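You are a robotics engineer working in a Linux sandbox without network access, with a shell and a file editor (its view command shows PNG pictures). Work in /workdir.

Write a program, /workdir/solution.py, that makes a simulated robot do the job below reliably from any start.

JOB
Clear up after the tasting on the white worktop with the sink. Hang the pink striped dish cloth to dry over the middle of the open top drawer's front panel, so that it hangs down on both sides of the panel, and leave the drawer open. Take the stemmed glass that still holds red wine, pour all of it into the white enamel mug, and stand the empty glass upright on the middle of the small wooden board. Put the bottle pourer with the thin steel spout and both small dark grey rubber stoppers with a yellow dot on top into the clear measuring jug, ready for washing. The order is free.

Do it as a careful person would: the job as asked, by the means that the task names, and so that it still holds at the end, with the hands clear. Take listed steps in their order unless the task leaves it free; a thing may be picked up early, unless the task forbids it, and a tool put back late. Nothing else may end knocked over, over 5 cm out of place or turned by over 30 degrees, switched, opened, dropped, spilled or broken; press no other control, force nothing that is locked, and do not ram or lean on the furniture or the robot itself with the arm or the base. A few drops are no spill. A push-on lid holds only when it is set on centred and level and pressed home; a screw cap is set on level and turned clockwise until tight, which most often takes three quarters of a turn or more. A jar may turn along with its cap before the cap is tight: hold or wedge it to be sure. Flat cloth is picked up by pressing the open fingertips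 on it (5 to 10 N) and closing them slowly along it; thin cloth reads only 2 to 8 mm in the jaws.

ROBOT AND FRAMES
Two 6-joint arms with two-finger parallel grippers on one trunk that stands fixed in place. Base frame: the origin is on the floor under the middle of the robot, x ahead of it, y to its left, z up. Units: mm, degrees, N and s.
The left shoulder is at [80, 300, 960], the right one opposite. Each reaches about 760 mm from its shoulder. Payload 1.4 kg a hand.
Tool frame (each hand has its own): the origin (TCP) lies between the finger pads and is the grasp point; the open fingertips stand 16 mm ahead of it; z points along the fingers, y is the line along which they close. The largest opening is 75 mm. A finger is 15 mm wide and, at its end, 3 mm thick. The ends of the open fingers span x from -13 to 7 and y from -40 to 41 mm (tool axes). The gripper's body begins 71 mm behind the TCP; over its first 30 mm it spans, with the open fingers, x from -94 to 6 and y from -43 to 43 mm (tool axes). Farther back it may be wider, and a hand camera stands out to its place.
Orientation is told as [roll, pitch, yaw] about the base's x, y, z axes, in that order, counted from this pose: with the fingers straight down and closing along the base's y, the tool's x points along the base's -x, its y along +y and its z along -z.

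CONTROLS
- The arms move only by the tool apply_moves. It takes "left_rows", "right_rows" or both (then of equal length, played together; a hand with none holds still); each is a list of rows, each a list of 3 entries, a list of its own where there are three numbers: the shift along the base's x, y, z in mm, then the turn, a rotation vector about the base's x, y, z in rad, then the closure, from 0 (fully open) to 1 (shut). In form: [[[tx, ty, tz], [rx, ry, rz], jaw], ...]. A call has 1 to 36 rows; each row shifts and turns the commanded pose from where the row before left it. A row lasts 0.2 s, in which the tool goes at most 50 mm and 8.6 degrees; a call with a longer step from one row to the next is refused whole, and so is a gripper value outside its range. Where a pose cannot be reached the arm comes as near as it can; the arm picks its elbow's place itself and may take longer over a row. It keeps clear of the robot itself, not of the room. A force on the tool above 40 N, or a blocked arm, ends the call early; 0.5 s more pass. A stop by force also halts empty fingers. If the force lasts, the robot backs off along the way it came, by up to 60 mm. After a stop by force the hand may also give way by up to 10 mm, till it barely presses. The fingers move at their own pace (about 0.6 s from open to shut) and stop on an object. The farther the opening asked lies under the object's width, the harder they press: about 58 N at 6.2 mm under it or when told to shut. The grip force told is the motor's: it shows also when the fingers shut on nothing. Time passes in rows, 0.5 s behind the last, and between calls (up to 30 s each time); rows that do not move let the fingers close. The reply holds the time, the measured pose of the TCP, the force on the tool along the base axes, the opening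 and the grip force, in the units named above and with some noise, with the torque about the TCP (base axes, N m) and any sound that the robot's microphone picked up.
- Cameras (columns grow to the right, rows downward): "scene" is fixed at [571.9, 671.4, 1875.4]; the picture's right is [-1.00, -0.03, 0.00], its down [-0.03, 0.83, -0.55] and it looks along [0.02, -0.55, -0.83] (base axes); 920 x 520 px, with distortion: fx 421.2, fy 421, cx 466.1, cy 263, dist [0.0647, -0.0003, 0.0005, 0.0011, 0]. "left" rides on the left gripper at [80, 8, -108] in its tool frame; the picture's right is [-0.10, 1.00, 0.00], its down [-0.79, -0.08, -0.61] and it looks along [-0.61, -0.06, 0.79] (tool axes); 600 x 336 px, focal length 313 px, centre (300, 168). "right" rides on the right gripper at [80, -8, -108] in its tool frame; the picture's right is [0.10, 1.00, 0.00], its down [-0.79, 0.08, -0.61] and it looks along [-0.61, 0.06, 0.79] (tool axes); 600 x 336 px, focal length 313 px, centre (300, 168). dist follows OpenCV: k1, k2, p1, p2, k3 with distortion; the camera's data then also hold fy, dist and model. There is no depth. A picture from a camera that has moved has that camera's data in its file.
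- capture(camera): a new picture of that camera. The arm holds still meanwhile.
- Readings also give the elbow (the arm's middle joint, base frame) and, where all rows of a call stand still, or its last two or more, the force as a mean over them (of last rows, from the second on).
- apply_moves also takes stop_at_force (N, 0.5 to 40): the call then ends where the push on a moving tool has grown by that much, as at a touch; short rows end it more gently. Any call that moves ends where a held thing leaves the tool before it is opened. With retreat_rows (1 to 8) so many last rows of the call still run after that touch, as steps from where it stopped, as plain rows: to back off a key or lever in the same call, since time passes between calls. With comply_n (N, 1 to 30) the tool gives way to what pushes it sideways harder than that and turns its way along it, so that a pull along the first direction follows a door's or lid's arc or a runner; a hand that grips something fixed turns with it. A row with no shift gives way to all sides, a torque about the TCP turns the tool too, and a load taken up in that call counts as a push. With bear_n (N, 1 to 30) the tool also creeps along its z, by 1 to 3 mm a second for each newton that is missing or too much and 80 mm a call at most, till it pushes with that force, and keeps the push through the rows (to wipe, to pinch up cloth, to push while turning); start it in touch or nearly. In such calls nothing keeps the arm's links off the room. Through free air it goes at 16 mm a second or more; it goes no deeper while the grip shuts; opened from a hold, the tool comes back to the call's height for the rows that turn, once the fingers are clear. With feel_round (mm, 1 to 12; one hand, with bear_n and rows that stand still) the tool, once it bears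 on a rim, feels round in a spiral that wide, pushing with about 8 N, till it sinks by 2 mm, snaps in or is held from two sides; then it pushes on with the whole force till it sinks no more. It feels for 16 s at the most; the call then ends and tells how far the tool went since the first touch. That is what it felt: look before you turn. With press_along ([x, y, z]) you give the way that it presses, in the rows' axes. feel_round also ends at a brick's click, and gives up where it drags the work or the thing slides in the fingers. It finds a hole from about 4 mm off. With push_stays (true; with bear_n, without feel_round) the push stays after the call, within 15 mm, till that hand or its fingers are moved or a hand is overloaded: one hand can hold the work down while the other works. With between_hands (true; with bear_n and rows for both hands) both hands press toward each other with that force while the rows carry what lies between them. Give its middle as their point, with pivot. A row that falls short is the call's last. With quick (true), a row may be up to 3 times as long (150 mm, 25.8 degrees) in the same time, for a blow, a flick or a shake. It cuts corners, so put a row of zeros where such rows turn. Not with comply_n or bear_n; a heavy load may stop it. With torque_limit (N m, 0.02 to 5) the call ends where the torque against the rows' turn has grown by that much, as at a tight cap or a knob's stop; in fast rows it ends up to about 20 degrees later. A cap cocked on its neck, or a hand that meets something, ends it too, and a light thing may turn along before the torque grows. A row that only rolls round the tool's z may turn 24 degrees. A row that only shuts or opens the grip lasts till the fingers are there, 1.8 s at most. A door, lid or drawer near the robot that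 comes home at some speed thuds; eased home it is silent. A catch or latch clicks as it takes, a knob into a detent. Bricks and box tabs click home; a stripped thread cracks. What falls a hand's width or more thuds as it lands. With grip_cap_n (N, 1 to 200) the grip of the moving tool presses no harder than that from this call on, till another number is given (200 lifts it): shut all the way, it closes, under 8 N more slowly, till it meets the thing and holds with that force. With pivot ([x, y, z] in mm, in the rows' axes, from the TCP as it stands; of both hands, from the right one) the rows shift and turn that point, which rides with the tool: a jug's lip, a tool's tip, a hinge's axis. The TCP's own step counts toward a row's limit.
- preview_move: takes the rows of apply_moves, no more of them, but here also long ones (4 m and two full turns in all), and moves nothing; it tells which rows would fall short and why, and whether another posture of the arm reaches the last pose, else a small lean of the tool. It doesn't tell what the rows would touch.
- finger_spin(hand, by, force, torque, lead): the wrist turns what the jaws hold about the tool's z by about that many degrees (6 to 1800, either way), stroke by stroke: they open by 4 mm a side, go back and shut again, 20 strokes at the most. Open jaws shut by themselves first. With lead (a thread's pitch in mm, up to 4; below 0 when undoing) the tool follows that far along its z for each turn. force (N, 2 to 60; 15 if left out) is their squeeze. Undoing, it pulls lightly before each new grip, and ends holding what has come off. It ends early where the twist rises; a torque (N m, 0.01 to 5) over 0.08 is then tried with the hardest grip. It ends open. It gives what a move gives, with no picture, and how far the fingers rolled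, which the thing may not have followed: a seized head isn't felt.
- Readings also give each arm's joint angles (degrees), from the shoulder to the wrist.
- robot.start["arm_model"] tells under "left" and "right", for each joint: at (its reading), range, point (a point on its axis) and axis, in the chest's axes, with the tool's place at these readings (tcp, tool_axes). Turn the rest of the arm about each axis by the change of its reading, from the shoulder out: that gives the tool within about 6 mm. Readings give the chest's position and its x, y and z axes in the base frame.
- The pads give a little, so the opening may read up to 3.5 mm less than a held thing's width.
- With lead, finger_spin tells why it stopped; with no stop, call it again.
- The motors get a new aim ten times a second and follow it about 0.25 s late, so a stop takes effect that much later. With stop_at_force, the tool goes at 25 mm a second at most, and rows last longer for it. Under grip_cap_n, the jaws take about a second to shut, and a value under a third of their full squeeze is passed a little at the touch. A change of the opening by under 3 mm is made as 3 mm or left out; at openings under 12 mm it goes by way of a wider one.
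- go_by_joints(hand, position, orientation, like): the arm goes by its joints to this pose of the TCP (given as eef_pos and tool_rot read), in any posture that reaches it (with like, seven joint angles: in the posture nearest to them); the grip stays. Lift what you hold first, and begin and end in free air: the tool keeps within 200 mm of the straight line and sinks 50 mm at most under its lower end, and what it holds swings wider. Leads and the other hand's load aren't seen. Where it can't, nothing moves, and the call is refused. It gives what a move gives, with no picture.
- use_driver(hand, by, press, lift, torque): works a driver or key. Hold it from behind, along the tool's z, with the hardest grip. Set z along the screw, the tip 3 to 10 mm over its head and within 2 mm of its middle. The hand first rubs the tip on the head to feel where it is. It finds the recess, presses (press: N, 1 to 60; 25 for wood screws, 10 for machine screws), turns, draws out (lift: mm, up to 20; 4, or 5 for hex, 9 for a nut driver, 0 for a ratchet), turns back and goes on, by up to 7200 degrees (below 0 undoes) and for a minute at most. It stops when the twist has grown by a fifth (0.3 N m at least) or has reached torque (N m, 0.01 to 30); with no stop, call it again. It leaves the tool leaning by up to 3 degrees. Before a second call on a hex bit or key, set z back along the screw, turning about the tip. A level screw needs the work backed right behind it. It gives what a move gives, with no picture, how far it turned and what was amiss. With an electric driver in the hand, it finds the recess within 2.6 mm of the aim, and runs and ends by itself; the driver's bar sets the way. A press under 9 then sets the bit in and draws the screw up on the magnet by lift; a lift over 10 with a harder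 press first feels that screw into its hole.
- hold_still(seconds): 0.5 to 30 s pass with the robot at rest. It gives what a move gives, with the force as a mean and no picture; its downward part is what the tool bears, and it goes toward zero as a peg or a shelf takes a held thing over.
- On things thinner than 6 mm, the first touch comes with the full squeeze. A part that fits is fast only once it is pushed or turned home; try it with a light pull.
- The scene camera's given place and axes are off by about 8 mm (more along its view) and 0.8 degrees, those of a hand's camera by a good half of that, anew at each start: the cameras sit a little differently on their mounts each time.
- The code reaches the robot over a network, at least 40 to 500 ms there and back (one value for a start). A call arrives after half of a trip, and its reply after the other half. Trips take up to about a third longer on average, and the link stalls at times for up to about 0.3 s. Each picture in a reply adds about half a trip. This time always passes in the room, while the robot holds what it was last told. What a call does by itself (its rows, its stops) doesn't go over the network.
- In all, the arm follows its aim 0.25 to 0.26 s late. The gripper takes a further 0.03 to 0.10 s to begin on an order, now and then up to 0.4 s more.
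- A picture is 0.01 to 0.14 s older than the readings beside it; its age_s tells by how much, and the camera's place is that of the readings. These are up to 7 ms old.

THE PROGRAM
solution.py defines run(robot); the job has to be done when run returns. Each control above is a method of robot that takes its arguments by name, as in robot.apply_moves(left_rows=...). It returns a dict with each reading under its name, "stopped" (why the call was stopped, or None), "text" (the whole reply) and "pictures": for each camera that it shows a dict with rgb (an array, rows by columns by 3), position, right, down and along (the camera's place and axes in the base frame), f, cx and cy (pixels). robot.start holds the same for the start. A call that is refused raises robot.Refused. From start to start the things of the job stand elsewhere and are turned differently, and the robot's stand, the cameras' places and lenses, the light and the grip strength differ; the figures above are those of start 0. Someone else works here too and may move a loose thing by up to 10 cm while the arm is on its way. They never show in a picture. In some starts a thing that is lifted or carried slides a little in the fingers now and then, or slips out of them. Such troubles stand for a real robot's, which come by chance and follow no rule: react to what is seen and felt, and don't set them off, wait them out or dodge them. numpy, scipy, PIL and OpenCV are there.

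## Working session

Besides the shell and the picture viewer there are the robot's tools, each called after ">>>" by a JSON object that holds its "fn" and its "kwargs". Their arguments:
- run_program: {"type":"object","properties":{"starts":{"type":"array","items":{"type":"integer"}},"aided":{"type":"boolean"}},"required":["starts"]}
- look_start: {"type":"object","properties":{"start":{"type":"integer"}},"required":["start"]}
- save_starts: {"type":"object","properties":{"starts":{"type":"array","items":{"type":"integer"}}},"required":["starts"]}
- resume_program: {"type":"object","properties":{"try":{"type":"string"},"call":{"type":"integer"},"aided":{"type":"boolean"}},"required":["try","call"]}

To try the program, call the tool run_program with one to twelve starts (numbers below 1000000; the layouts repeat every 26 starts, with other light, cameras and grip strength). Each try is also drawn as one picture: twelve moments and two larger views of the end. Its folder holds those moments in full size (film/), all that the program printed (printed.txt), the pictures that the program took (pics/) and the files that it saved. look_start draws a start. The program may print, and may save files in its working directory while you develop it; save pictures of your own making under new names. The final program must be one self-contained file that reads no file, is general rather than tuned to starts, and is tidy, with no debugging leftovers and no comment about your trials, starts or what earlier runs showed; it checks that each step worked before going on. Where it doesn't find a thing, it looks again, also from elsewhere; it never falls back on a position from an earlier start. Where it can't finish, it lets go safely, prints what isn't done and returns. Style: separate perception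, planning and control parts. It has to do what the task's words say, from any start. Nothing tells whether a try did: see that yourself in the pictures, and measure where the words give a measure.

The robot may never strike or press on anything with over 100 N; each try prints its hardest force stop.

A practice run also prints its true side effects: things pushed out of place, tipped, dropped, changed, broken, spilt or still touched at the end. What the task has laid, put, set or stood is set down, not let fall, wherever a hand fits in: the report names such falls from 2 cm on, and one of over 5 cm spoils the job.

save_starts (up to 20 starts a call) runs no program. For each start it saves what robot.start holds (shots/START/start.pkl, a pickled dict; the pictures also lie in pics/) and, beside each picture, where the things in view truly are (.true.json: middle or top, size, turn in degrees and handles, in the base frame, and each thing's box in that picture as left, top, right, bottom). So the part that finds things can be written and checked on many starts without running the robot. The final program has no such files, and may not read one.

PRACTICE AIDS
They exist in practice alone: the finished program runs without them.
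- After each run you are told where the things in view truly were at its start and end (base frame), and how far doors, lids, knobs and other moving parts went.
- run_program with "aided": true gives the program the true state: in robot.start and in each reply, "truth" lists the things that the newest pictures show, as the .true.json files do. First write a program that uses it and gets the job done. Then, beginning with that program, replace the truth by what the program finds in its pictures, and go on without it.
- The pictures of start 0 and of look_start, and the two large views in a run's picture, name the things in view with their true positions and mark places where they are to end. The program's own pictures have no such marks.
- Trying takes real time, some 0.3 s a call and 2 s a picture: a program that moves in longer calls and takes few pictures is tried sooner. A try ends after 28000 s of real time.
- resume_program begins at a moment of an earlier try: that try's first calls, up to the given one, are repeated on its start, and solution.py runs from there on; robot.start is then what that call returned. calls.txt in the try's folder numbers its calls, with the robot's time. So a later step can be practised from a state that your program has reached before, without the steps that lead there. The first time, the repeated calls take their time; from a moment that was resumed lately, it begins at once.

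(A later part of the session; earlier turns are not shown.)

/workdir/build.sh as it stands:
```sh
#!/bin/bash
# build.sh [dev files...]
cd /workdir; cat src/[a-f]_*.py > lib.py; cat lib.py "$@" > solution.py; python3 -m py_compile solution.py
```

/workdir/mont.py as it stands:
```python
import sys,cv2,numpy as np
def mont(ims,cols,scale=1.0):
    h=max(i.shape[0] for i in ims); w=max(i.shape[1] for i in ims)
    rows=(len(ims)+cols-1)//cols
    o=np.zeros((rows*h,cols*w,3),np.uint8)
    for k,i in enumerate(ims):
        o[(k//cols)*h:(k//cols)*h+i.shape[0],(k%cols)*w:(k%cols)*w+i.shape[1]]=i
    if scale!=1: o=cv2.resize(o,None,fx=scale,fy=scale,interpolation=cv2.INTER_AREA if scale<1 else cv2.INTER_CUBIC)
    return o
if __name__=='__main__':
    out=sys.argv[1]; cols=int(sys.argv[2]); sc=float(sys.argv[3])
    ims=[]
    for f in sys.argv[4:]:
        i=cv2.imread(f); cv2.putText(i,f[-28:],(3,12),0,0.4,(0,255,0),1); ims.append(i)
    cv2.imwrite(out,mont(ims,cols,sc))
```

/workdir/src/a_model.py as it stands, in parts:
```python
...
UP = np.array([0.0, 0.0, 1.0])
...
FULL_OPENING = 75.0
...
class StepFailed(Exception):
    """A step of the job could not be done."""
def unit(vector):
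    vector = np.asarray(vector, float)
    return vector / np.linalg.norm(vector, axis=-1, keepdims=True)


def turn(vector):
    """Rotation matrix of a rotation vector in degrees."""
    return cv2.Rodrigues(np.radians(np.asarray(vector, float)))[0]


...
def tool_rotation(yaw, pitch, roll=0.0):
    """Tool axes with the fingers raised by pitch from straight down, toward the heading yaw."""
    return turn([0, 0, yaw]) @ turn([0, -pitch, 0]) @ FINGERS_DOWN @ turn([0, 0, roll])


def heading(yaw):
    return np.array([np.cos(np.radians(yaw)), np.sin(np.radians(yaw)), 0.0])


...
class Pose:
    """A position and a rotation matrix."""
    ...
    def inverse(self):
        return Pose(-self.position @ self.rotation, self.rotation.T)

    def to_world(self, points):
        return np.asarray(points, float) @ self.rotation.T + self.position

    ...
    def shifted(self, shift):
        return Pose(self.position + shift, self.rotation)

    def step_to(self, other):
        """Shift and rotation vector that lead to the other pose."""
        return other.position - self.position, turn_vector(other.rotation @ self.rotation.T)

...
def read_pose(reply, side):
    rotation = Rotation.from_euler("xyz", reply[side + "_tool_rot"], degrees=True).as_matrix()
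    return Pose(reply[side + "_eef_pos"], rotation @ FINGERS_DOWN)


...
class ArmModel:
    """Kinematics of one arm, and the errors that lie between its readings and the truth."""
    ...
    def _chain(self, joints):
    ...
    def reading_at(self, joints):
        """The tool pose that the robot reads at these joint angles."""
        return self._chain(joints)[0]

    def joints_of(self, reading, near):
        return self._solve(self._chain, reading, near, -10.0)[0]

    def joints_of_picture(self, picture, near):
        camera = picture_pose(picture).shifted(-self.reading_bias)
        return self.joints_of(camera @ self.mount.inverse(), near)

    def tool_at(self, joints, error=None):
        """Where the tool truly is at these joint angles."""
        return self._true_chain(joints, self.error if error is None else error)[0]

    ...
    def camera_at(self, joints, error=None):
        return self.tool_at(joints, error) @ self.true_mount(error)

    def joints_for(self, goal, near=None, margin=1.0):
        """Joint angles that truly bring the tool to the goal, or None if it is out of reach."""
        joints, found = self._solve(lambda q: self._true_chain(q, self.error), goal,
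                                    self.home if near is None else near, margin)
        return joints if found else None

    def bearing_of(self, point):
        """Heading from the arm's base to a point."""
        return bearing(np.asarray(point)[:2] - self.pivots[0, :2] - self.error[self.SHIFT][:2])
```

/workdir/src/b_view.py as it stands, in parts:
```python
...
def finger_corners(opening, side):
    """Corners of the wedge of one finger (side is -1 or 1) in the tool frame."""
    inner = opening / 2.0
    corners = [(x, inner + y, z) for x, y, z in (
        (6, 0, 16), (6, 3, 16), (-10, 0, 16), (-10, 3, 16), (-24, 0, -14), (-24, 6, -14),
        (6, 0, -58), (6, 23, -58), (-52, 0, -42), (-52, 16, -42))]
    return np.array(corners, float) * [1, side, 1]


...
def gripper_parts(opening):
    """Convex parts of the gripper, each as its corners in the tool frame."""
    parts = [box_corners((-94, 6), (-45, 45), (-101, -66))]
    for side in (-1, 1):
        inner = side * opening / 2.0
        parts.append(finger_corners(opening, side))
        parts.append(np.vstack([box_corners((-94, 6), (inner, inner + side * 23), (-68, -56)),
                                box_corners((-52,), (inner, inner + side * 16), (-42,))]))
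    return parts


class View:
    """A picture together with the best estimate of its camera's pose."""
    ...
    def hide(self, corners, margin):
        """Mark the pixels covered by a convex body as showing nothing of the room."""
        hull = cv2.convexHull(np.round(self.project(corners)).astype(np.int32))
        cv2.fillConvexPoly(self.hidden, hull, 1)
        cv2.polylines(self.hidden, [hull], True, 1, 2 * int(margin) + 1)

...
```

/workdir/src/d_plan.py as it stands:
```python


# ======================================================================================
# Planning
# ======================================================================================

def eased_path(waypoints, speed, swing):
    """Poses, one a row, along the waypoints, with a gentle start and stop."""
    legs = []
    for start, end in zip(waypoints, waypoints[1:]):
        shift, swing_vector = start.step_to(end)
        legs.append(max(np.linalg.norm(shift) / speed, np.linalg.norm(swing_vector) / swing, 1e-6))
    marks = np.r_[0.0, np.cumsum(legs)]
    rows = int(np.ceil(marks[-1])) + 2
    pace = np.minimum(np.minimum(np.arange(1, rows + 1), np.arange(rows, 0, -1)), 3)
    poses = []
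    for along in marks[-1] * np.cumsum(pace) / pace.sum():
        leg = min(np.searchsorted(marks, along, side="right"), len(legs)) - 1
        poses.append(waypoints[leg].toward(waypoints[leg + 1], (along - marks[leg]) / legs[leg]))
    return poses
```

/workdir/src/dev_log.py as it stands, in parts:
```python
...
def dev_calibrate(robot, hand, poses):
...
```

View /workdir/v/a.png

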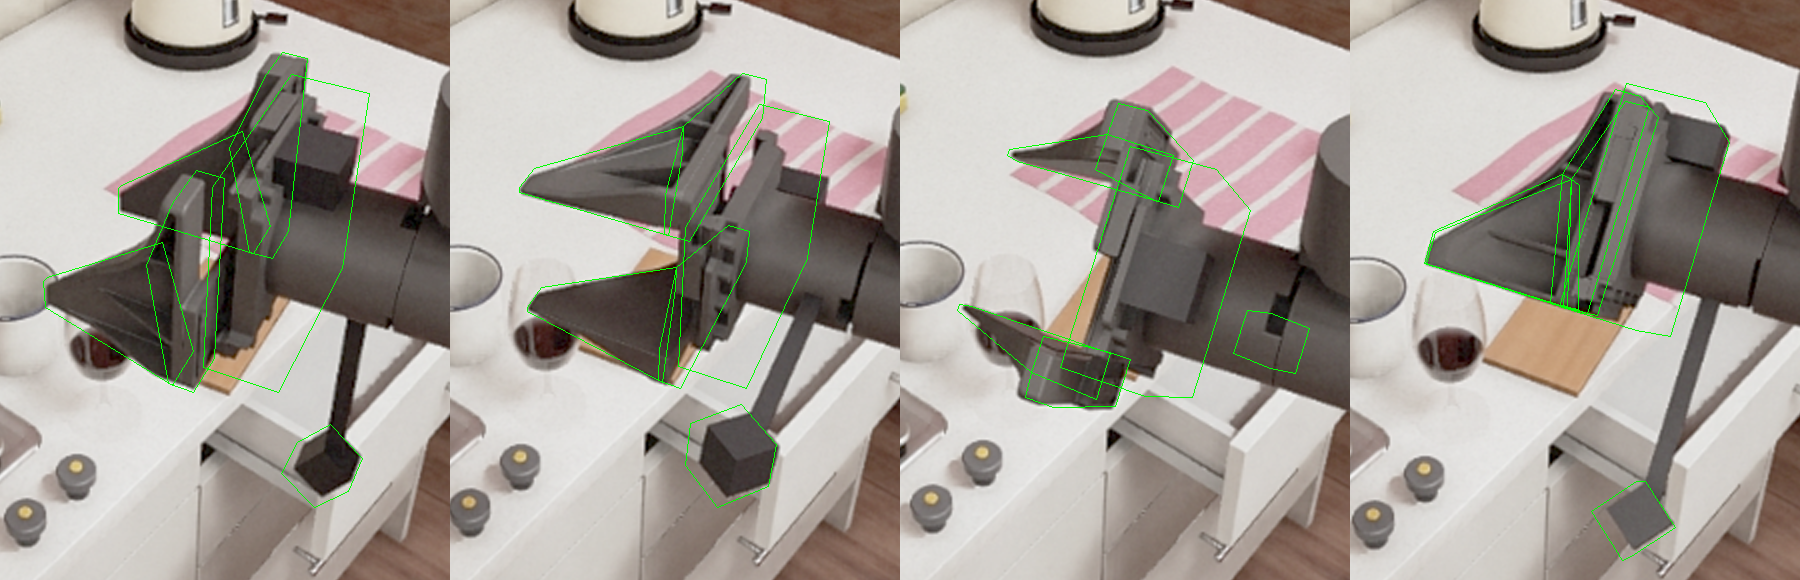

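```bash
cd /workdir/src; python3 - <<'E'
s=open('a_model.py').read()
s=s.replace('''    def bearing_of(self, point):''','''    def torques(self, joints, weight):
        """Joint torques (N m) of a weight (N) at the tool."""
        pose, pivots, axes = self._chain(joints)
        return np.cross(axes, pose.position - pivots) @ (-weight * UP) / 1000.0

    def bearing_of(self, point):''')
open('a_model.py','w').write(s)
s=open('b_view.py').read()
s=s.replace("(6, 23, -58)","(6, 25, -58)").replace("side * 23","side * 25").replace("(-101, -66)","(-86, -66)").replace("(-45, 45)","(-43, 43)")
open('b_view.py','w').write(s)
E
cat > e_ctrl.py <<'E'


# ======================================================================================
# Control
# ======================================================================================

class Hand:
    """Moves one arm in the room's frame and takes pictures with its camera.

    The joints are soft, so each is led beyond its goal: by its friction in the way it turns,
    by what the load bends it, and by a trim that takes up the rest.
    """

    MAX_ROWS = 36
    FRICTION = np.array([0.2, 0.55, 0.35, 0.25, 0.25, 0.3])
    GIVE = np.array([0.7, 0.7, 0.7, 4.0, 5.0, 5.0])

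    def __init__(self, robot, side):
        self.robot, self.side = robot, side
        self.arm = ArmModel(robot.start, side)
        self.opening, self.load = FULL_OPENING, 0.0
        self._take_in(robot.start)
        self.forget_aim()

    @property
    def pose(self):
        """Where the tool truly is."""
        return self.arm.tool_at(self.joints)

    @property
    def goal(self):
        """Where the tool was last sent."""
        return self.arm.tool_at(self.goal_joints)

    def forget_aim(self):
        """Start afresh from where the tool stands, as the robot does after a stop."""
        self.aim, self.goal_joints = self.reading, self.joints.copy()
        self.way, self.trim = np.zeros(6), np.zeros(6)

    def _take_in(self, reply):
        self.reading = read_pose(reply, self.side)
        near = np.array(reply[self.side + "_joint angles"])[ArmModel.JOINTS]
        self.joints = self.arm.joints_of(self.reading, near)
        self.width = reply[self.side + "_width"]
        self.force = np.array(reply.get(self.side + "_mean force", reply[self.side + "_force"]))

    def _aim_for(self, joints, motion):
        self.way = np.clip(self.way + motion / 0.2, -1.0, 1.0)
        lead = self.FRICTION * self.way - self.GIVE * self.arm.torques(joints, self.load) + self.trim
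        return self.arm.reading_at(np.clip(joints + lead, *self.arm.limits.T))

    def _play(self, aims, **options):
        """Send the arm through poses as it reads them; returns why it stopped early, if it did."""
        rows = []
        for aim in aims:
            shift, swing = self.aim.step_to(aim)
            parts = int(np.ceil(max(np.linalg.norm(shift) / 48.0, np.linalg.norm(swing) / 8.4, 1e-9)))
            row = [(shift / parts).tolist(), np.radians(swing / parts).tolist(),
                   1.0 - self.opening / FULL_OPENING]
            rows += [row] * parts
            self.aim = aim
        for first in range(0, len(rows), self.MAX_ROWS):
            reply = self.robot.apply_moves(**{self.side + "_rows": rows[first:first + self.MAX_ROWS]},
                                           **options)
            self._take_in(reply)
            if reply["stopped"]:
                self.forget_aim()
                return reply["stopped"]
        return None

    def follow(self, waypoints, speed=30.0, swing=6.0, load=None, **options):
        """Go through the waypoints, easing in and out; speed and swing are per row."""
        path = joint_path(self.arm, eased_path([self.goal] + list(waypoints), speed, swing),
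                          self.goal_joints)
        if path is None:
            raise StepFailed(f"the {self.side} arm cannot reach {np.round(waypoints[-1].position)}")
        aims = []
        for joints in path:
            motion = joints - self.goal_joints
            self.trim *= np.exp(-np.abs(motion).max() / 60.0)
            if load is not None:
                self.load += np.clip(load - self.load, -0.6, 0.6)
            aims.append(self._aim_for(joints, motion))
            self.goal_joints = joints
        return self._play(aims + aims[-1:], **options)

    def settle(self, tolerance=2.0, tries=5):
        """Lead the joints by what they still lag until the tool is at its goal."""
        for _ in range(tries):
            shift, swing = self.pose.step_to(self.goal)
            if np.linalg.norm(shift) < tolerance and np.linalg.norm(swing) < tolerance / 2:
                return
            lag = self.goal_joints - self.joints
            self.trim = np.clip(self.trim + lag, -4.0, 4.0)
            aim = self._aim_for(self.goal_joints, lag / 2)
            if self._play([aim, aim]):
                return

    def move(self, *waypoints, tolerance=None, **options):
        """Follow waypoints through free air, and settle at the last if a tolerance is given."""
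        stopped = self.follow(waypoints, **options)
        if stopped:
            raise StepFailed(f"the {self.side} hand was stopped: {stopped}")
        if tolerance:
            self.settle(tolerance)

    def set_opening(self, opening, rows=1, **options):
        """Open or shut the fingers in so many steps; returns the width they come to."""
        still = [[0.0, 0.0, 0.0], [0.0, 0.0, 0.0]]
        steps = np.linspace(self.opening, opening, rows + 1)[1:]
        commands = [still + [float(1.0 - step / FULL_OPENING)] for step in list(steps) + [opening] * 2]
        self.opening = opening
        self._take_in(self.robot.apply_moves(**{self.side + "_rows": commands}, **options))
        return self.width

    def wait(self, seconds):
        self._take_in(self.robot.hold_still(seconds=seconds))

    def look(self):
        picture = self.robot.capture(camera=self.side)["pictures"][self.side]
        self.joints = self.arm.joints_of_picture(picture, self.joints)
        view = View(picture, self.arm.camera_at(self.joints))
        view.joints = self.joints.copy()
        for part in gripper_parts(self.width):
            view.hide(self.pose.to_world(part), 3)
        return view
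E
cat >> d_plan.py <<'E'


def joint_path(arm, poses, near=None, margin=0.0):
    """Joint angles for each pose, or None if one is out of reach."""
    path = []
    for pose in poses:
        near = arm.joints_for(pose, near, margin)
        if near is None:
            return None
        path.append(near)
    return path
E
cd ..; cat >> src/dev_log.py <<'E'
def dbg(h, tag=''):
    print(tag, 'err', h.pose.position - h.goal.position, 'lagq', h.joints - h.goal_joints, 'trim', h.trim, 'w', h.width, 'F', h.force)
E
cat > x1.py <<'E'
def experiment(robot):
    L = Hand(robot, 'left'); R = Hand(robot, 'right')
    L.move(Pose([400, 300, 1000], tool_rotation(0, 10)))
    dev_calibrate(robot, L, [([400, 300, 1090], (0, 24)), ([470, 330, 1050], (15, 27)), ([500, 280, 990], (0, 38)), ([500, 230, 1010], (-5, 58))])
    T = robot.start['truth']
    g = np.array([t for t in T if 'glass' in t['name']][0]['centre']); g[2] = 910
    mug = np.array([t for t in T if 'mug' in t['name']][0]['centre']) - [16, 0, 0]; mug[2] = 990
    board = np.array([t for t in T if 'lid' in t['name']][0]['centre']); board[2] = 920
    R.move(Pose([380, -300, 1000], tool_rotation(0, 10)), Pose([560, -90, 1060], tool_rotation(45, 48)))
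    yaw = L.arm.bearing_of(g); rot = tool_rotation(yaw, 83)
    grasp = Pose(g + [0, 0, 100] + 3 * heading(yaw), rot)
    L.move(grasp.shifted(-90 * heading(yaw))); dbg(L); L.settle(1.5); dbg(L)
    L.move(grasp, speed=10); dbg(L); L.settle(1.5)
    print('width', L.set_opening(0, grip_cap_n=20), L.force)
    held = L.pose.inverse() @ Pose(g, np.eye(3))
    L.move(grasp.shifted([0, 0, 50]), speed=8, load=2.0); dbg(L, 'lift'); L.settle(2); dbg(L)
    yaw = L.arm.bearing_of(mug) - 4
    def pour(roll, up):
        Rt = tool_rotation(yaw, 83 + min(1, abs(roll) / 50) * 14, roll); G = Pose([0, 0, 0], Rt) @ held
        a = G.rotation[:, 2]; d = unit(a * a[2] - UP); lip = G.position + 152 * a + 23 * d
        return Pose(mug + [0, 0, up] - 12 * unit(a * [1, 1, 0]) - 10 * heading(yaw) - lip, Rt)
    P = [pour(-a, up) for a, up in ((30, 120), (45, 85), (60, 60))]
    L.move(L.goal.shifted([0, 0, 50]), *P, speed=12, swing=4); dbg(L); L.settle(3)
    for a, up in ((70, 50), (80, 42), (90, 35), (100, 30), (108, 28), (114, 28)):
        L.move(pour(-a, up), speed=8, swing=2); L.wait(1)
        dbg(L, (a, round(np.degrees(np.arccos((L.pose @ held).rotation[2, 2]))))); R.look(); L.look()
    robot.capture(camera='scene'); print([t for t in robot.truth if 'glass' in t['name'] or 'mug' in t['name']], (L.pose @ held).to_world([0, 0, 76]))
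    L.move(pour(-90, 40), *P[::-1], speed=12, swing=4, load=1.6)
    yb = L.arm.bearing_of(board)
    put = Pose(board, turn([0, 0, yb - L.arm.bearing_of(g)])) @ held.inverse()
    L.move(put.shifted([0, 0, 90] - 30 * heading(yb)), put.shifted([0, 0, 30]), speed=15, swing=4); dbg(L); L.settle(2)
    for h in (20, 12, 6, 2, -2, -6):
        L.move(put.shifted([0, 0, h]), speed=4); dbg(L, h)
    L.move(put, load=0); dbg(L); R.look()
    L.set_opening(75, rows=4); dbg(L)
    L.move(put.shifted(-80 * heading(yb) + [0, 0, 5]), speed=10); R.look()
    L.move(L.goal.shifted([0, 0, 60]), Pose([500, 280, 1050], tool_rotation(0, 45)))
    s = min((np.array(t['centre']) for t in T if 'stopper' in t['name']), key=lambda c: c[1]); s[2] = 935
    jug = np.array([t for t in T if 'jug' in t['name']][0]['centre']) - [0, 15, 0]; jug[2] = 1057
    yaw = L.arm.bearing_of(s); grasp = Pose(s, tool_rotation(yaw, 38)); L.opening = 55
    L.move(grasp.shifted(-50 * grasp.rotation[:, 2]), tolerance=2); L.look()
    L.move(grasp, speed=10, tolerance=2); L.look(); print(L.set_opening(0, grip_cap_n=20))
    L.move(grasp.shifted([-10, 0, 40]), speed=10); L.look(); dbg(L)
    yaw = L.arm.bearing_of(jug); rot = tool_rotation(yaw, 52)
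    L.move(Pose([560, 290, 1110], tool_rotation(0, 60)), Pose(jug + [0, 0, 50], tool_rotation(yaw, 64)), tolerance=3)
    L.move(Pose(jug + [0, 0, -35] + 10 * heading(yaw), rot), speed=10, tolerance=3); L.look(); robot.capture(camera='scene')
    L.set_opening(45); L.wait(1)
    L.move(Pose(jug + [0, 0, 50], tool_rotation(yaw, 64)), Pose([480, 400, 1150], tool_rotation(yaw, 60)), speed=15); robot.capture(camera='scene')
E
./build.sh src/dev_log.py x1.py
```

```text
(no output)
```

>>> {"fn": "run_program", "kwargs": {"starts": [9], "aided": true}}

```text
start 9: the program ran to its end; ended at 140 s after 91 calls; force stops 0; side effects: none; picture: runs/007_start9/film.png
truly, at the start (base frame, mm): dish cloth middle [721.0, -199.0, 911.0], its own corners [[563.0, -354.0, 907.0], [865.0, -357.0, 911.0], [873.0, -53.0, 911.0], [571.0, -51.0, 910.0]], 100% lying open; used tasting glass middle [650.0, 200.0, 986.0], turned 0.0 degrees; enamel mug middle [785.0, 190.0, 950.0], turned 0.0 degrees; wooden box lid middle [641.0, 44.0, 915.0], turned -78.0 degrees; vacuum stopper middle [610.0, 280.0, 927.0], turned 0.0 degrees; measuring jug middle [626.0, 475.0, 984.0], turned 90.0 degrees; vacuum stopper middle [610.0, 340.0, 927.0], turned 0.0 degrees; bottle pourer middle [687.0, 310.0, 948.0], turned 0.0 degrees; top drawer middle [674.0, -209.0, 787.0], slid to 150.0 (shut 0.0, open 475.0); opened wine bottle middle [355.0, -665.0, 1030.0], turned 180.0 degrees; opened wine bottle middle [245.0, -665.0, 1030.0], turned 180.0 degrees
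truly, at the end (base frame, mm): dish cloth middle [721.0, -199.0, 911.0], its own corners [[563.0, -354.0, 907.0], [865.0, -357.0, 911.0], [873.0, -53.0, 911.0], [571.0, -51.0, 910.0]], 100% lying open; used tasting glass middle [642.0, 44.0, 996.0], turned -13.0 degrees; enamel mug middle [789.0, 190.0, 950.0], turned 0.0 degrees; wooden box lid middle [641.0, 44.0, 915.0], turned -78.0 degrees; vacuum stopper middle [631.0, 470.0, 931.0], turned 14.0 degrees; measuring jug middle [615.0, 472.0, 982.0], turned 78.0 degrees; vacuum stopper middle [610.0, 340.0, 927.0], turned 0.0 degrees; bottle pourer middle [687.0, 310.0, 948.0], turned 0.0 degrees; top drawer middle [674.0, -209.0, 787.0], slid to 150.0 (shut 0.0, open 475.0)
truly, parts that move: top drawer slides from 0 (shut) to 475 (open) mm: 150 at the start, 150 to 150 on the way, 150 at the end; spray bottle trigger turns from 0 (shut) to 20 (open) degrees: -0 at the start, -0 to -0 on the way, -0 at the end; tap spout turns from 0 (shut) to 60 (open) degrees: 0 at the start, 0 to 0 on the way, 0 at the end
4 -0.7  0.2  0.2] w 62.4 F [ 2.7 -0.3 -0.8]
 err [-0.9  0.2  1.1] lagq [ 0.  -0.7  0.3  1.2  0.1 -0.4] trim [ 0.  -0.   0.1 -0.2  0.1  0. ] w 62.4 F [-2.5  0.3 -0.8]
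(70, 71) err [0.  0.7 4.5] lagq [-0.1 -0.4 -0.6  1.2 -0.3 -0.4] trim [ 0.  -0.   0.1 -0.1  0.   0. ] w 62.4 F [ 0.9 -0.4 -0.2]
(80, 81) err [-0.7 -0.6  2.8] lagq [ 0.1 -0.5  0.1  0.7  0.  -0.2] trim [ 0.  -0.   0.1 -0.1  0.   0. ] w 62.4 F [ 0.5 -0.6 -0.3]
(90, 91) err [ 0.4  0.6 -0.1] lagq [-0.1 -0.1 -0.3  0.9 -0.2 -0.4] trim [ 0.  -0.   0.1 -0.1  0.   0. ] w 62.4 F [ 0.4 -0.1 -0.4]
(100, 101) err [0.2 0.5 5.5] lagq [-0.1 -0.1 -0.6  0.1 -0.1 -0.2] trim [ 0.  -0.   0.  -0.1  0.   0. ] w 62.4 F [-0.3 -0.4  0.3]
(108, 108) err [-0.  -0.1  7.3] lagq [-0.  -0.1 -0.7  0.  -0.  -0.3] trim [ 0.  -0.   0.  -0.1  0.   0. ] w 62.4 F [-0.  -0.2  0.6]
(114, 115) err [-0.2  0.   6. ] lagq [ 0.  -0.2 -0.4  0.   0.1 -0.1] trim [ 0.  -0.   0.  -0.1  0.   0. ] w 62.4 F [ 1.7 -0.7 -0.3]
[{'name': 'used tasting glass', 'centre': [746.0, 120.0, 1078.0], 'size': [68.0, 66.0, 152.0], 'yaw': -9.0, 'tilt': 114, 'foot_top_z': [1015.0, 1141.0]}, {'name': 'enamel mug', 'centre': [787.0, 189.0, 950.0], 'size': [118.0, 86.0, 80.0], 'yaw': 3.0, 'tilt': 0, 'foot_top_z': [910.0, 990.0], 'handles': [[844.0, 191.0, 961.0]]}] [ 749.3  121.9 1077.1]
 err [ -3.6   1.2 -10.9] lagq [-0.  -0.1  1.   1.  -0.2 -0.1] trim [ 0. -0.  0. -0.  0.  0.] w 62.4 F [-8.   3.8 -3.4]
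20 err [0.7 1.1 4.4] lagq [-0.  -0.2 -0.3  0.2  0.4  0.1] trim [-0.  -0.1 -0.3 -0.6  0.1  0.1] w 62.4 F [ 0.7 -0.5  0.2]
12 err [0.1 0.3 4.9] lagq [ 0.1 -0.3 -0.4  0.5  0.5  0.1] trim [-0.  -0.1 -0.3 -0.6  0.1  0.1] w 62.4 F [0.5 0.4 0.1]
6 err [0.4 0.5 4.7] lagq [ 0.  -0.3 -0.2  0.1  0.4  0.1] trim [-0.  -0.1 -0.3 -0.6  0.1  0.1] w 62.4 F [ 0.5  0.3 -0.9]
2 err [0.8 0.1 6.9] lagq [ 0.  -0.3 -0.6  0.4  0.3  0.1] trim [-0.  -0.1 -0.3 -0.6  0.1  0.1] w 62.4 F [0.2 0.4 0. ]
-2 err [0.9 1.1 5.8] lagq [-0.  -0.3 -0.4  0.3  0.3  0.1] trim [-0.  -0.1 -0.3 -0.6  0.1  0.1] w 62.4 F [ 0.6 -0.6  0.6]
-6 err [1.  0.8 7.7] lagq [-0.  -0.4 -0.3 -0.1  0.4  0.1] trim [-0.  -0.1 -0.3 -0.6  0.1  0.1] w 62.4 F [ 0.2 -0.5  0.8]
 err [1.2 1.3 1.6] lagq [-0.1  0.   0.  -0.5  0.3  0.1] trim [-0.  -0.1 -0.3 -0.5  0.1  0.1] w 62.4 F [ 0.  -0.4 -2. ]
 err [1.8 0.6 3.8] lagq [ 0.   0.  -0.4 -0.3  0.5  0.1] trim [-0.  -0.1 -0.3 -0.5  0.1  0.1] w 74.9 F [-2.   0.9 -1.9]
25.7
 err [-0.6  0.  -3.5] lagq [ 0.   0.1  0.6 -0.3  0.  -0.3] trim [ 0.2 -0.1 -0.3  0.4  0.1 -0.1] w 23.8 F [-0.2 -0.1 -2.7]
```

```bash
cd /workdir; head -8 runs/007_start9/printed.txt; ls runs/007_start9/pics | grep png | tr '\n' ' '; python3 mont.py v/a.png 3 1 $(ls runs/007_start9/pics/*_right.png | sed -n '2p;4p;7p;8p') $(ls runs/007_start9/pics/*_left.png | sed -n '6p;7p;8p;9p;10p;11p;13p;14p;15p')
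```

```text
left calib [ -0.5  -0.9  -0.1  -5.8  -0.5   0.6   0.5   0.3   0.6 -25.1  -3.    2.8  -3.3   1.1   0.6  -0.   -0.1   0.1] 6 res [0.4 0.5 2.1 2.1 2.3 1.6] 2.5
 err [-0.8  0.  -4.6] lagq [ 0.   0.2  0.1  0.5 -0.   0. ] trim [0. 0. 0. 0. 0. 0.] w 74.9 F [-2.1  0.5  0.4]
 err [0.1 0.6 2.1] lagq [ 0.  -0.2  0.1 -0.4  0.3 -0. ] trim [ 0.1 -0.2 -0.4  0.1  0.3  0.2] w 74.9 F [-1.8 -0.5 -0.1]
 err [-0.2  0.4  3.7] lagq [ 0.  -0.3  0.1 -0.2  0.3  0.1] trim [ 0.1 -0.1 -0.2  0.1  0.2  0.1] w 74.9 F [-5.4  0.2 -0.5]
width 62.4 [-3.7  0.3  0.3]
lift err [-0.1 -0.6 -8.6] lagq [-0.   0.5  0.1  0.5 -0.3 -0.1] trim [ 0.   0.2 -0.3  0.2 -0.1  0. ] w 62.4 F [-2.6 -1.6 -5.7]
 err [-0.3  0.1  1.1] lagq [-0.  -0.1  0.1 -0.1 -0.  -0. ] trim [ 0.2 -0.1  0.4 -0.7  0.2  0.2] w 62.4 F [ 2.7 -0.3 -0.8]
 err [-0.9  0.2  1.1] lagq [ 0.  -0.7  0.3  1.2  0.1 -0.4] trim [ 0.  -0.   0.1 -0.2  0.1  0. ] w 62.4 F [-2.5  0.3 -0.8]
000_left.png 000_right.png 000_scene.png 003_left.png 006_left.png 008_left.png 010_left.png 034_right.png 035_left.png 039_right.png 040_left.png 044_right.png 045_left.png 048_right.png 049_left.png 053_right.png 054_left.png 058_right.png 059_left.png 060_scene.png 079_right.png 083_right.png 091_left.png 096_left.png 100_left.png 105_left.png 106_scene.png 111_scene.png 
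```

View /workdir/v/a.png

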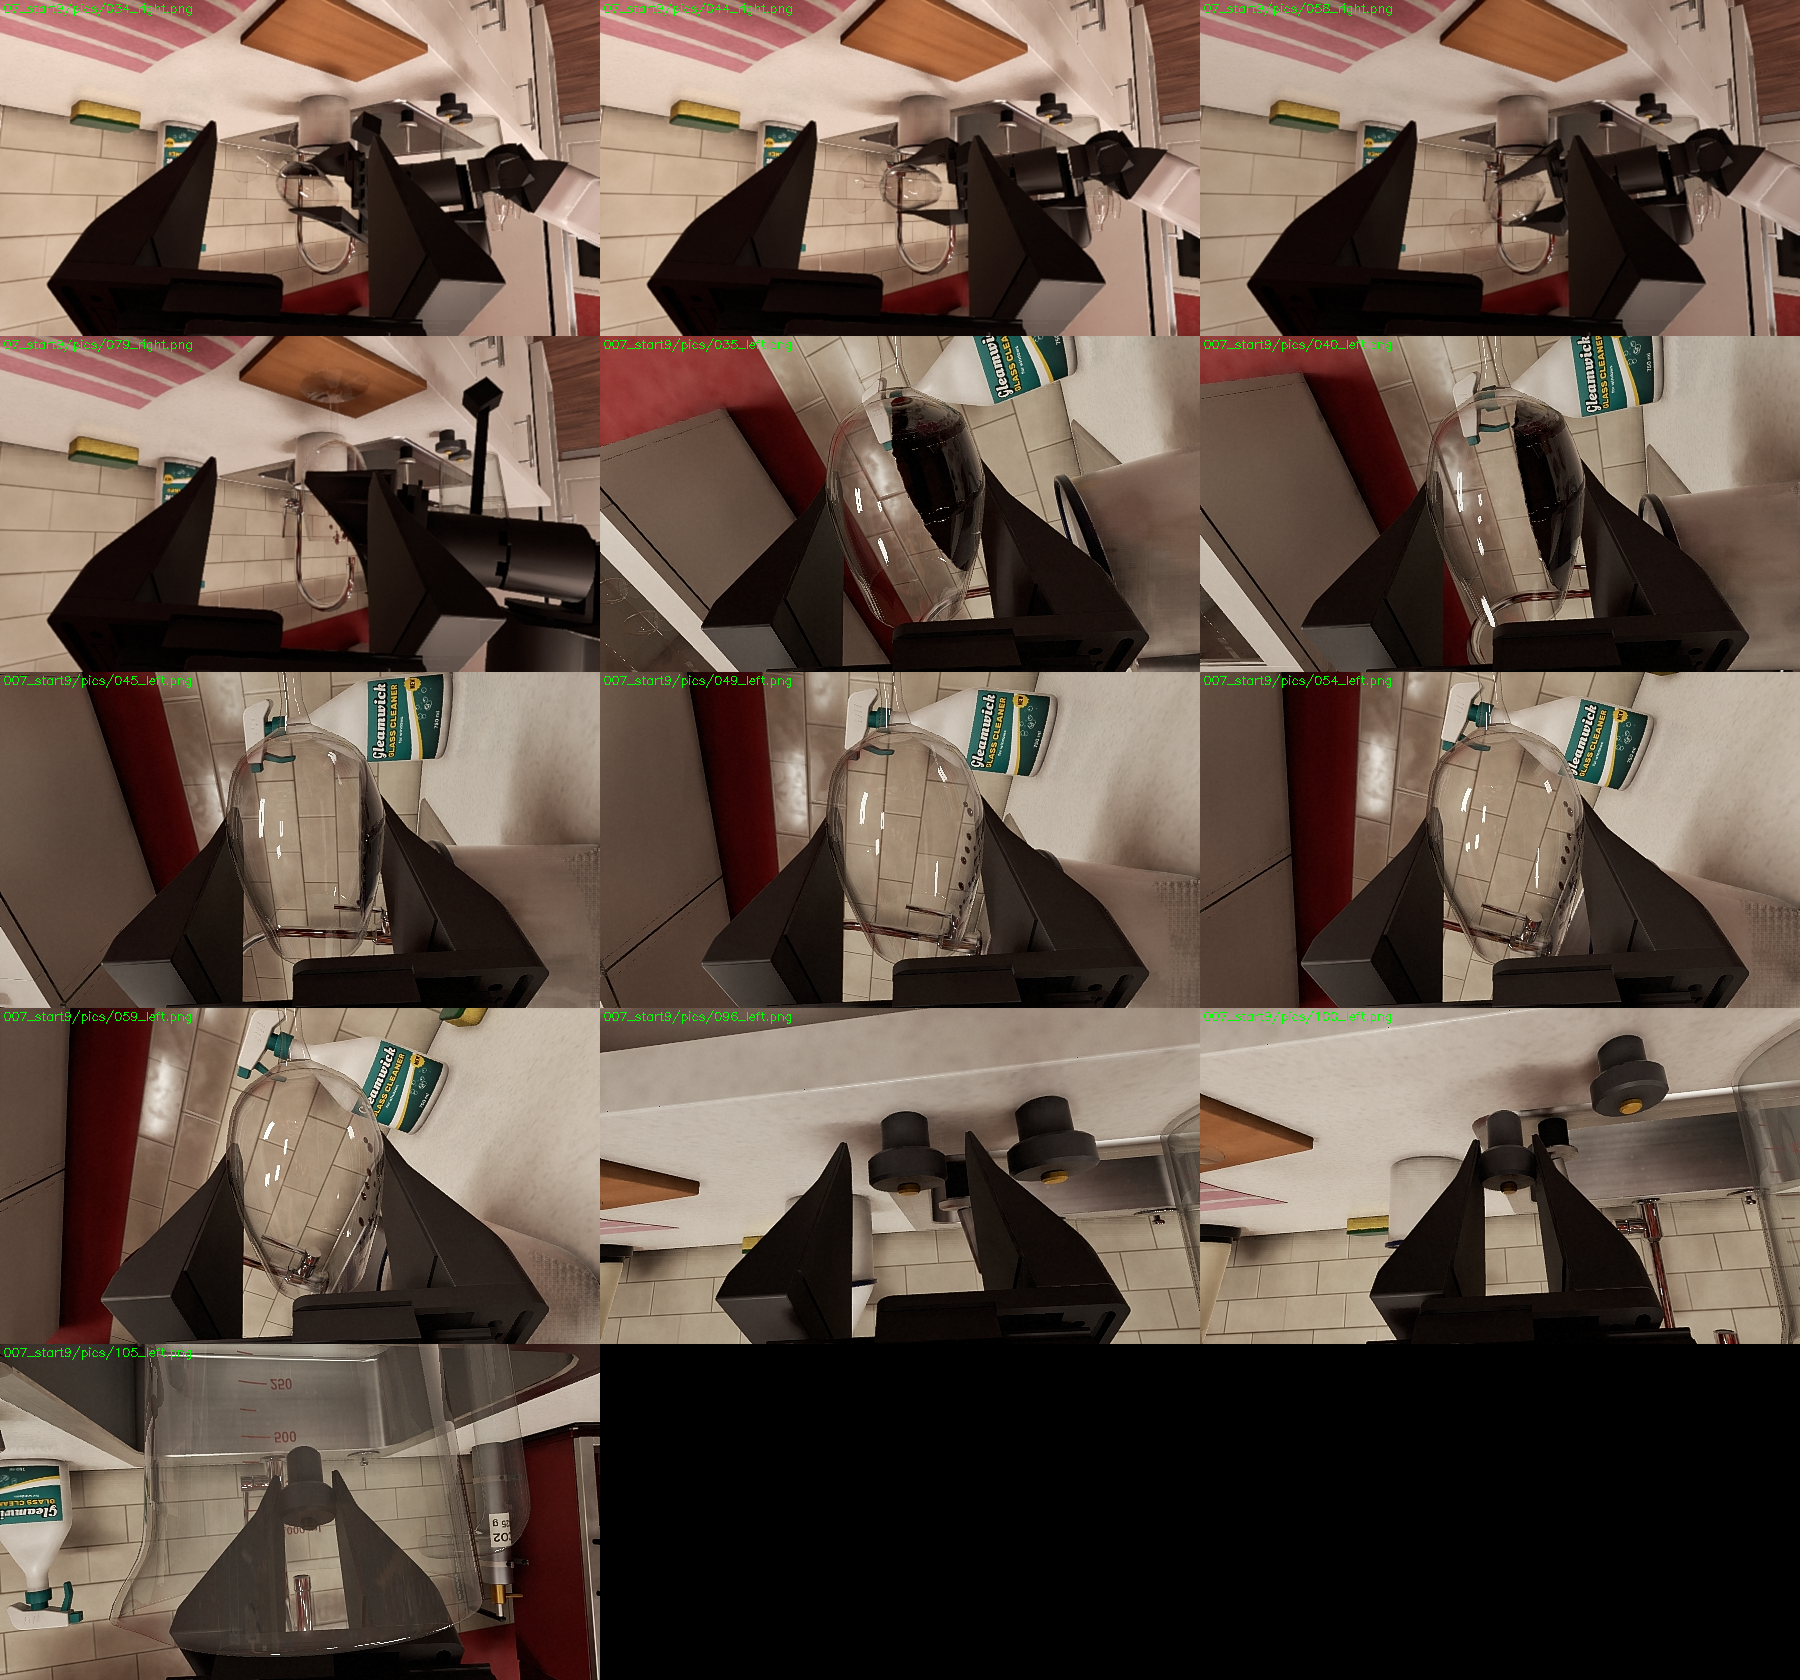

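```bash
cd /workdir; ls; cat src/a_model.py
```

```text
__pycache__
build.sh
calls.py
e1.py
e10.py
e11.py
e2.py
e3.py
e4.py
e5.py
e6.py
e7.py
e8.py
e9.py
gt.py
gt2.py
head.py
kin.py
lib.py
mont.py
pics
runs
shots
solution.py
src
start0
tab.py
v
x1.py
"""Clear up after a wine tasting: hang the cloth, empty the glass, collect the small parts.

Parts: geometry and arm model, perception, planning, control, and the job itself.
Lengths are in mm and angles in degrees unless a name or a comment says otherwise.
"""
import cv2
import numpy as np
from scipy.optimize import least_squares
from scipy.spatial.transform import Rotation

# ======================================================================================
# Geometry and arm model
# ======================================================================================

WORKTOP_Z = 910.0
UP = np.array([0.0, 0.0, 1.0])
FINGERS_DOWN = np.diag([-1.0, 1.0, -1.0])
FULL_OPENING = 75.0
FINGERTIPS = np.array([[5.8, -39.4, 16.0], [5.8, 39.4, 16.0]])
CAMERA_PLACE = {"left": np.array([80.0, 8.0, -108.0]), "right": np.array([80.0, -8.0, -108.0])}


class StepFailed(Exception):
    """A step of the job could not be done."""


def unit(vector):
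    vector = np.asarray(vector, float)
    return vector / np.linalg.norm(vector, axis=-1, keepdims=True)


def turn(vector):
    """Rotation matrix of a rotation vector in degrees."""
    return cv2.Rodrigues(np.radians(np.asarray(vector, float)))[0]


def turn_vector(rotation):
    """Rotation vector, in degrees, of a rotation matrix."""
    return np.degrees(Rotation.from_matrix(rotation).as_rotvec())


def tool_rotation(yaw, pitch, roll=0.0):
    """Tool axes with the fingers raised by pitch from straight down, toward the heading yaw."""
    return turn([0, 0, yaw]) @ turn([0, -pitch, 0]) @ FINGERS_DOWN @ turn([0, 0, roll])


def heading(yaw):
    return np.array([np.cos(np.radians(yaw)), np.sin(np.radians(yaw)), 0.0])


def bearing(vector):
    return float(np.degrees(np.arctan2(vector[1], vector[0])))


def on_level(point, z):
    return np.array([point[0], point[1], z], float)


def ground_distance(a, b):
    return float(np.hypot(a[0] - b[0], a[1] - b[1]))


class Pose:
    """A position and a rotation matrix."""

    def __init__(self, position, rotation):
        self.position = np.array(position, float)
        self.rotation = np.array(rotation, float)

    def __matmul__(self, other):
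        return Pose(self.to_world(other.position), self.rotation @ other.rotation)

    def inverse(self):
        return Pose(-self.position @ self.rotation, self.rotation.T)

    def to_world(self, points):
        return np.asarray(points, float) @ self.rotation.T + self.position

    def to_local(self, points):
        return (np.asarray(points, float) - self.position) @ self.rotation

    def shifted(self, shift):
        return Pose(self.position + shift, self.rotation)

    def step_to(self, other):
        """Shift and rotation vector that lead to the other pose."""
        return other.position - self.position, turn_vector(other.rotation @ self.rotation.T)

    def toward(self, other, share):
        shift, swing = self.step_to(other)
        return Pose(self.position + share * shift, turn(share * swing) @ self.rotation)


def read_pose(reply, side):
    rotation = Rotation.from_euler("xyz", reply[side + "_tool_rot"], degrees=True).as_matrix()
    return Pose(reply[side + "_eef_pos"], rotation @ FINGERS_DOWN)


def picture_pose(picture):
    axes = np.array([picture["right"], picture["down"], picture["along"]], float).T
    return Pose(picture["position"], Rotation.from_matrix(axes).as_matrix())


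class ArmModel:
    """Kinematics of one arm, and the errors that lie between its readings and the truth."""

    JOINTS = [0, 1, 3, 4, 5, 6]
    OFFSET, SAG, SHIFT = slice(0, 6), slice(6, 9), slice(9, 12)
    MOUNT_SHIFT, MOUNT_TURN = slice(12, 15), slice(15, 18)
    USUAL_ERROR = np.r_[0, -0.6, 0, 0, 0, 0, 0.5, 0.3, 0.6, np.zeros(9)]
    ERROR_SPREAD = np.r_[0.5, 0.6, 0.6, 4, 3, 4, 0.2, 0.3, 0.6, 30, 20, 15, 3, 3, 5, 0.3, 0.3, 0.3]

    def __init__(self, start, side):
        data = start["arm_model"][side]
        chest = Pose(start["chest position"], np.array(start["chest axes"]).T)
        self.side = side
        self.home = np.array(data["at"], float)[self.JOINTS]
        self.limits = np.array(data["range"], float)[self.JOINTS]
        self.pivots = chest.to_world(np.array(data["point"])[self.JOINTS])
        self.axes = unit(np.array(data["axis"])[self.JOINTS] @ chest.rotation.T)
        self.home_pose = read_pose(start, side)
        camera = picture_pose(start["pictures"][side])
        self.mount = Pose(CAMERA_PLACE[side], self.home_pose.rotation.T @ camera.rotation)
        self.reading_bias = camera.position - self.home_pose.to_world(self.mount.position)
        self.error = self.USUAL_ERROR.copy()

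    def _chain(self, joints):
        rotation, shift = np.eye(3), np.zeros(3)
        pivots, axes = np.empty((6, 3)), np.empty((6, 3))
        for i in range(6):
            pivots[i], axes[i] = rotation @ self.pivots[i] + shift, rotation @ self.axes[i]
            rotation = rotation @ turn(self.axes[i] * (joints[i] - self.home[i]))
            shift = pivots[i] - rotation @ self.pivots[i]
        return Pose(shift, rotation) @ self.home_pose, pivots, axes

    def _true_chain(self, joints, error):
        pose, pivots, axes = self._chain(joints)
        lever = pose.to_world([-44.0, 0.0, -130.0]) - pivots[1:4]
        load = (axes[1:4, 1] * lever[:, 0] - axes[1:4, 0] * lever[:, 1]) / 300.0
        bent = joints + error[self.OFFSET]
        bent[1:4] += error[self.SAG] * load
        pose, pivots, axes = self._chain(bent)
        return pose.shifted(error[self.SHIFT]), pivots + error[self.SHIFT], axes

    def _solve(self, chain, goal, joints, margin):
        low, high = self.limits[:, 0] + margin, self.limits[:, 1] - margin
        joints = np.clip(joints, low, high)
        for _ in range(25):
            pose, pivots, axes = chain(joints)
            shift, swing = pose.step_to(goal)
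            miss = np.r_[shift, 200.0 * np.radians(swing)]
            if np.linalg.norm(miss) < 0.1:
                return joints, True
            jacobian = np.vstack([np.cross(axes, pose.position - pivots).T, 200.0 * axes.T])
            damped = jacobian @ jacobian.T + 9.0 * np.eye(6)
            step = np.degrees(jacobian.T @ np.linalg.solve(damped, miss))
            joints = np.clip(joints + step * min(1.0, 25.0 / np.abs(step).max()), low, high)
        return joints, False

    def reading_at(self, joints):
        """The tool pose that the robot reads at these joint angles."""
        return self._chain(joints)[0]

    def joints_of(self, reading, near):
        return self._solve(self._chain, reading, near, -10.0)[0]

    def joints_of_picture(self, picture, near):
        camera = picture_pose(picture).shifted(-self.reading_bias)
        return self.joints_of(camera @ self.mount.inverse(), near)

    def tool_at(self, joints, error=None):
        """Where the tool truly is at these joint angles."""
        return self._true_chain(joints, self.error if error is None else error)[0]

    def true_mount(self, error=None):
        error = self.error if error is None else error
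        return self.mount @ Pose(error[self.MOUNT_SHIFT], turn(error[self.MOUNT_TURN]))

    def camera_at(self, joints, error=None):
        return self.tool_at(joints, error) @ self.true_mount(error)

    def joints_for(self, goal, near=None, margin=1.0):
        """Joint angles that truly bring the tool to the goal, or None if it is out of reach."""
        joints, found = self._solve(lambda q: self._true_chain(q, self.error), goal,
                                    self.home if near is None else near, margin)
        return joints if found else None

    def torques(self, joints, weight):
        """Joint torques (N m) of a weight (N) at the tool."""
        pose, pivots, axes = self._chain(joints)
        return np.cross(axes, pose.position - pivots) @ (-weight * UP) / 1000.0

    def bearing_of(self, point):
        """Heading from the arm's base to a point."""
        return bearing(np.asarray(point)[:2] - self.pivots[0, :2] - self.error[self.SHIFT][:2])
```

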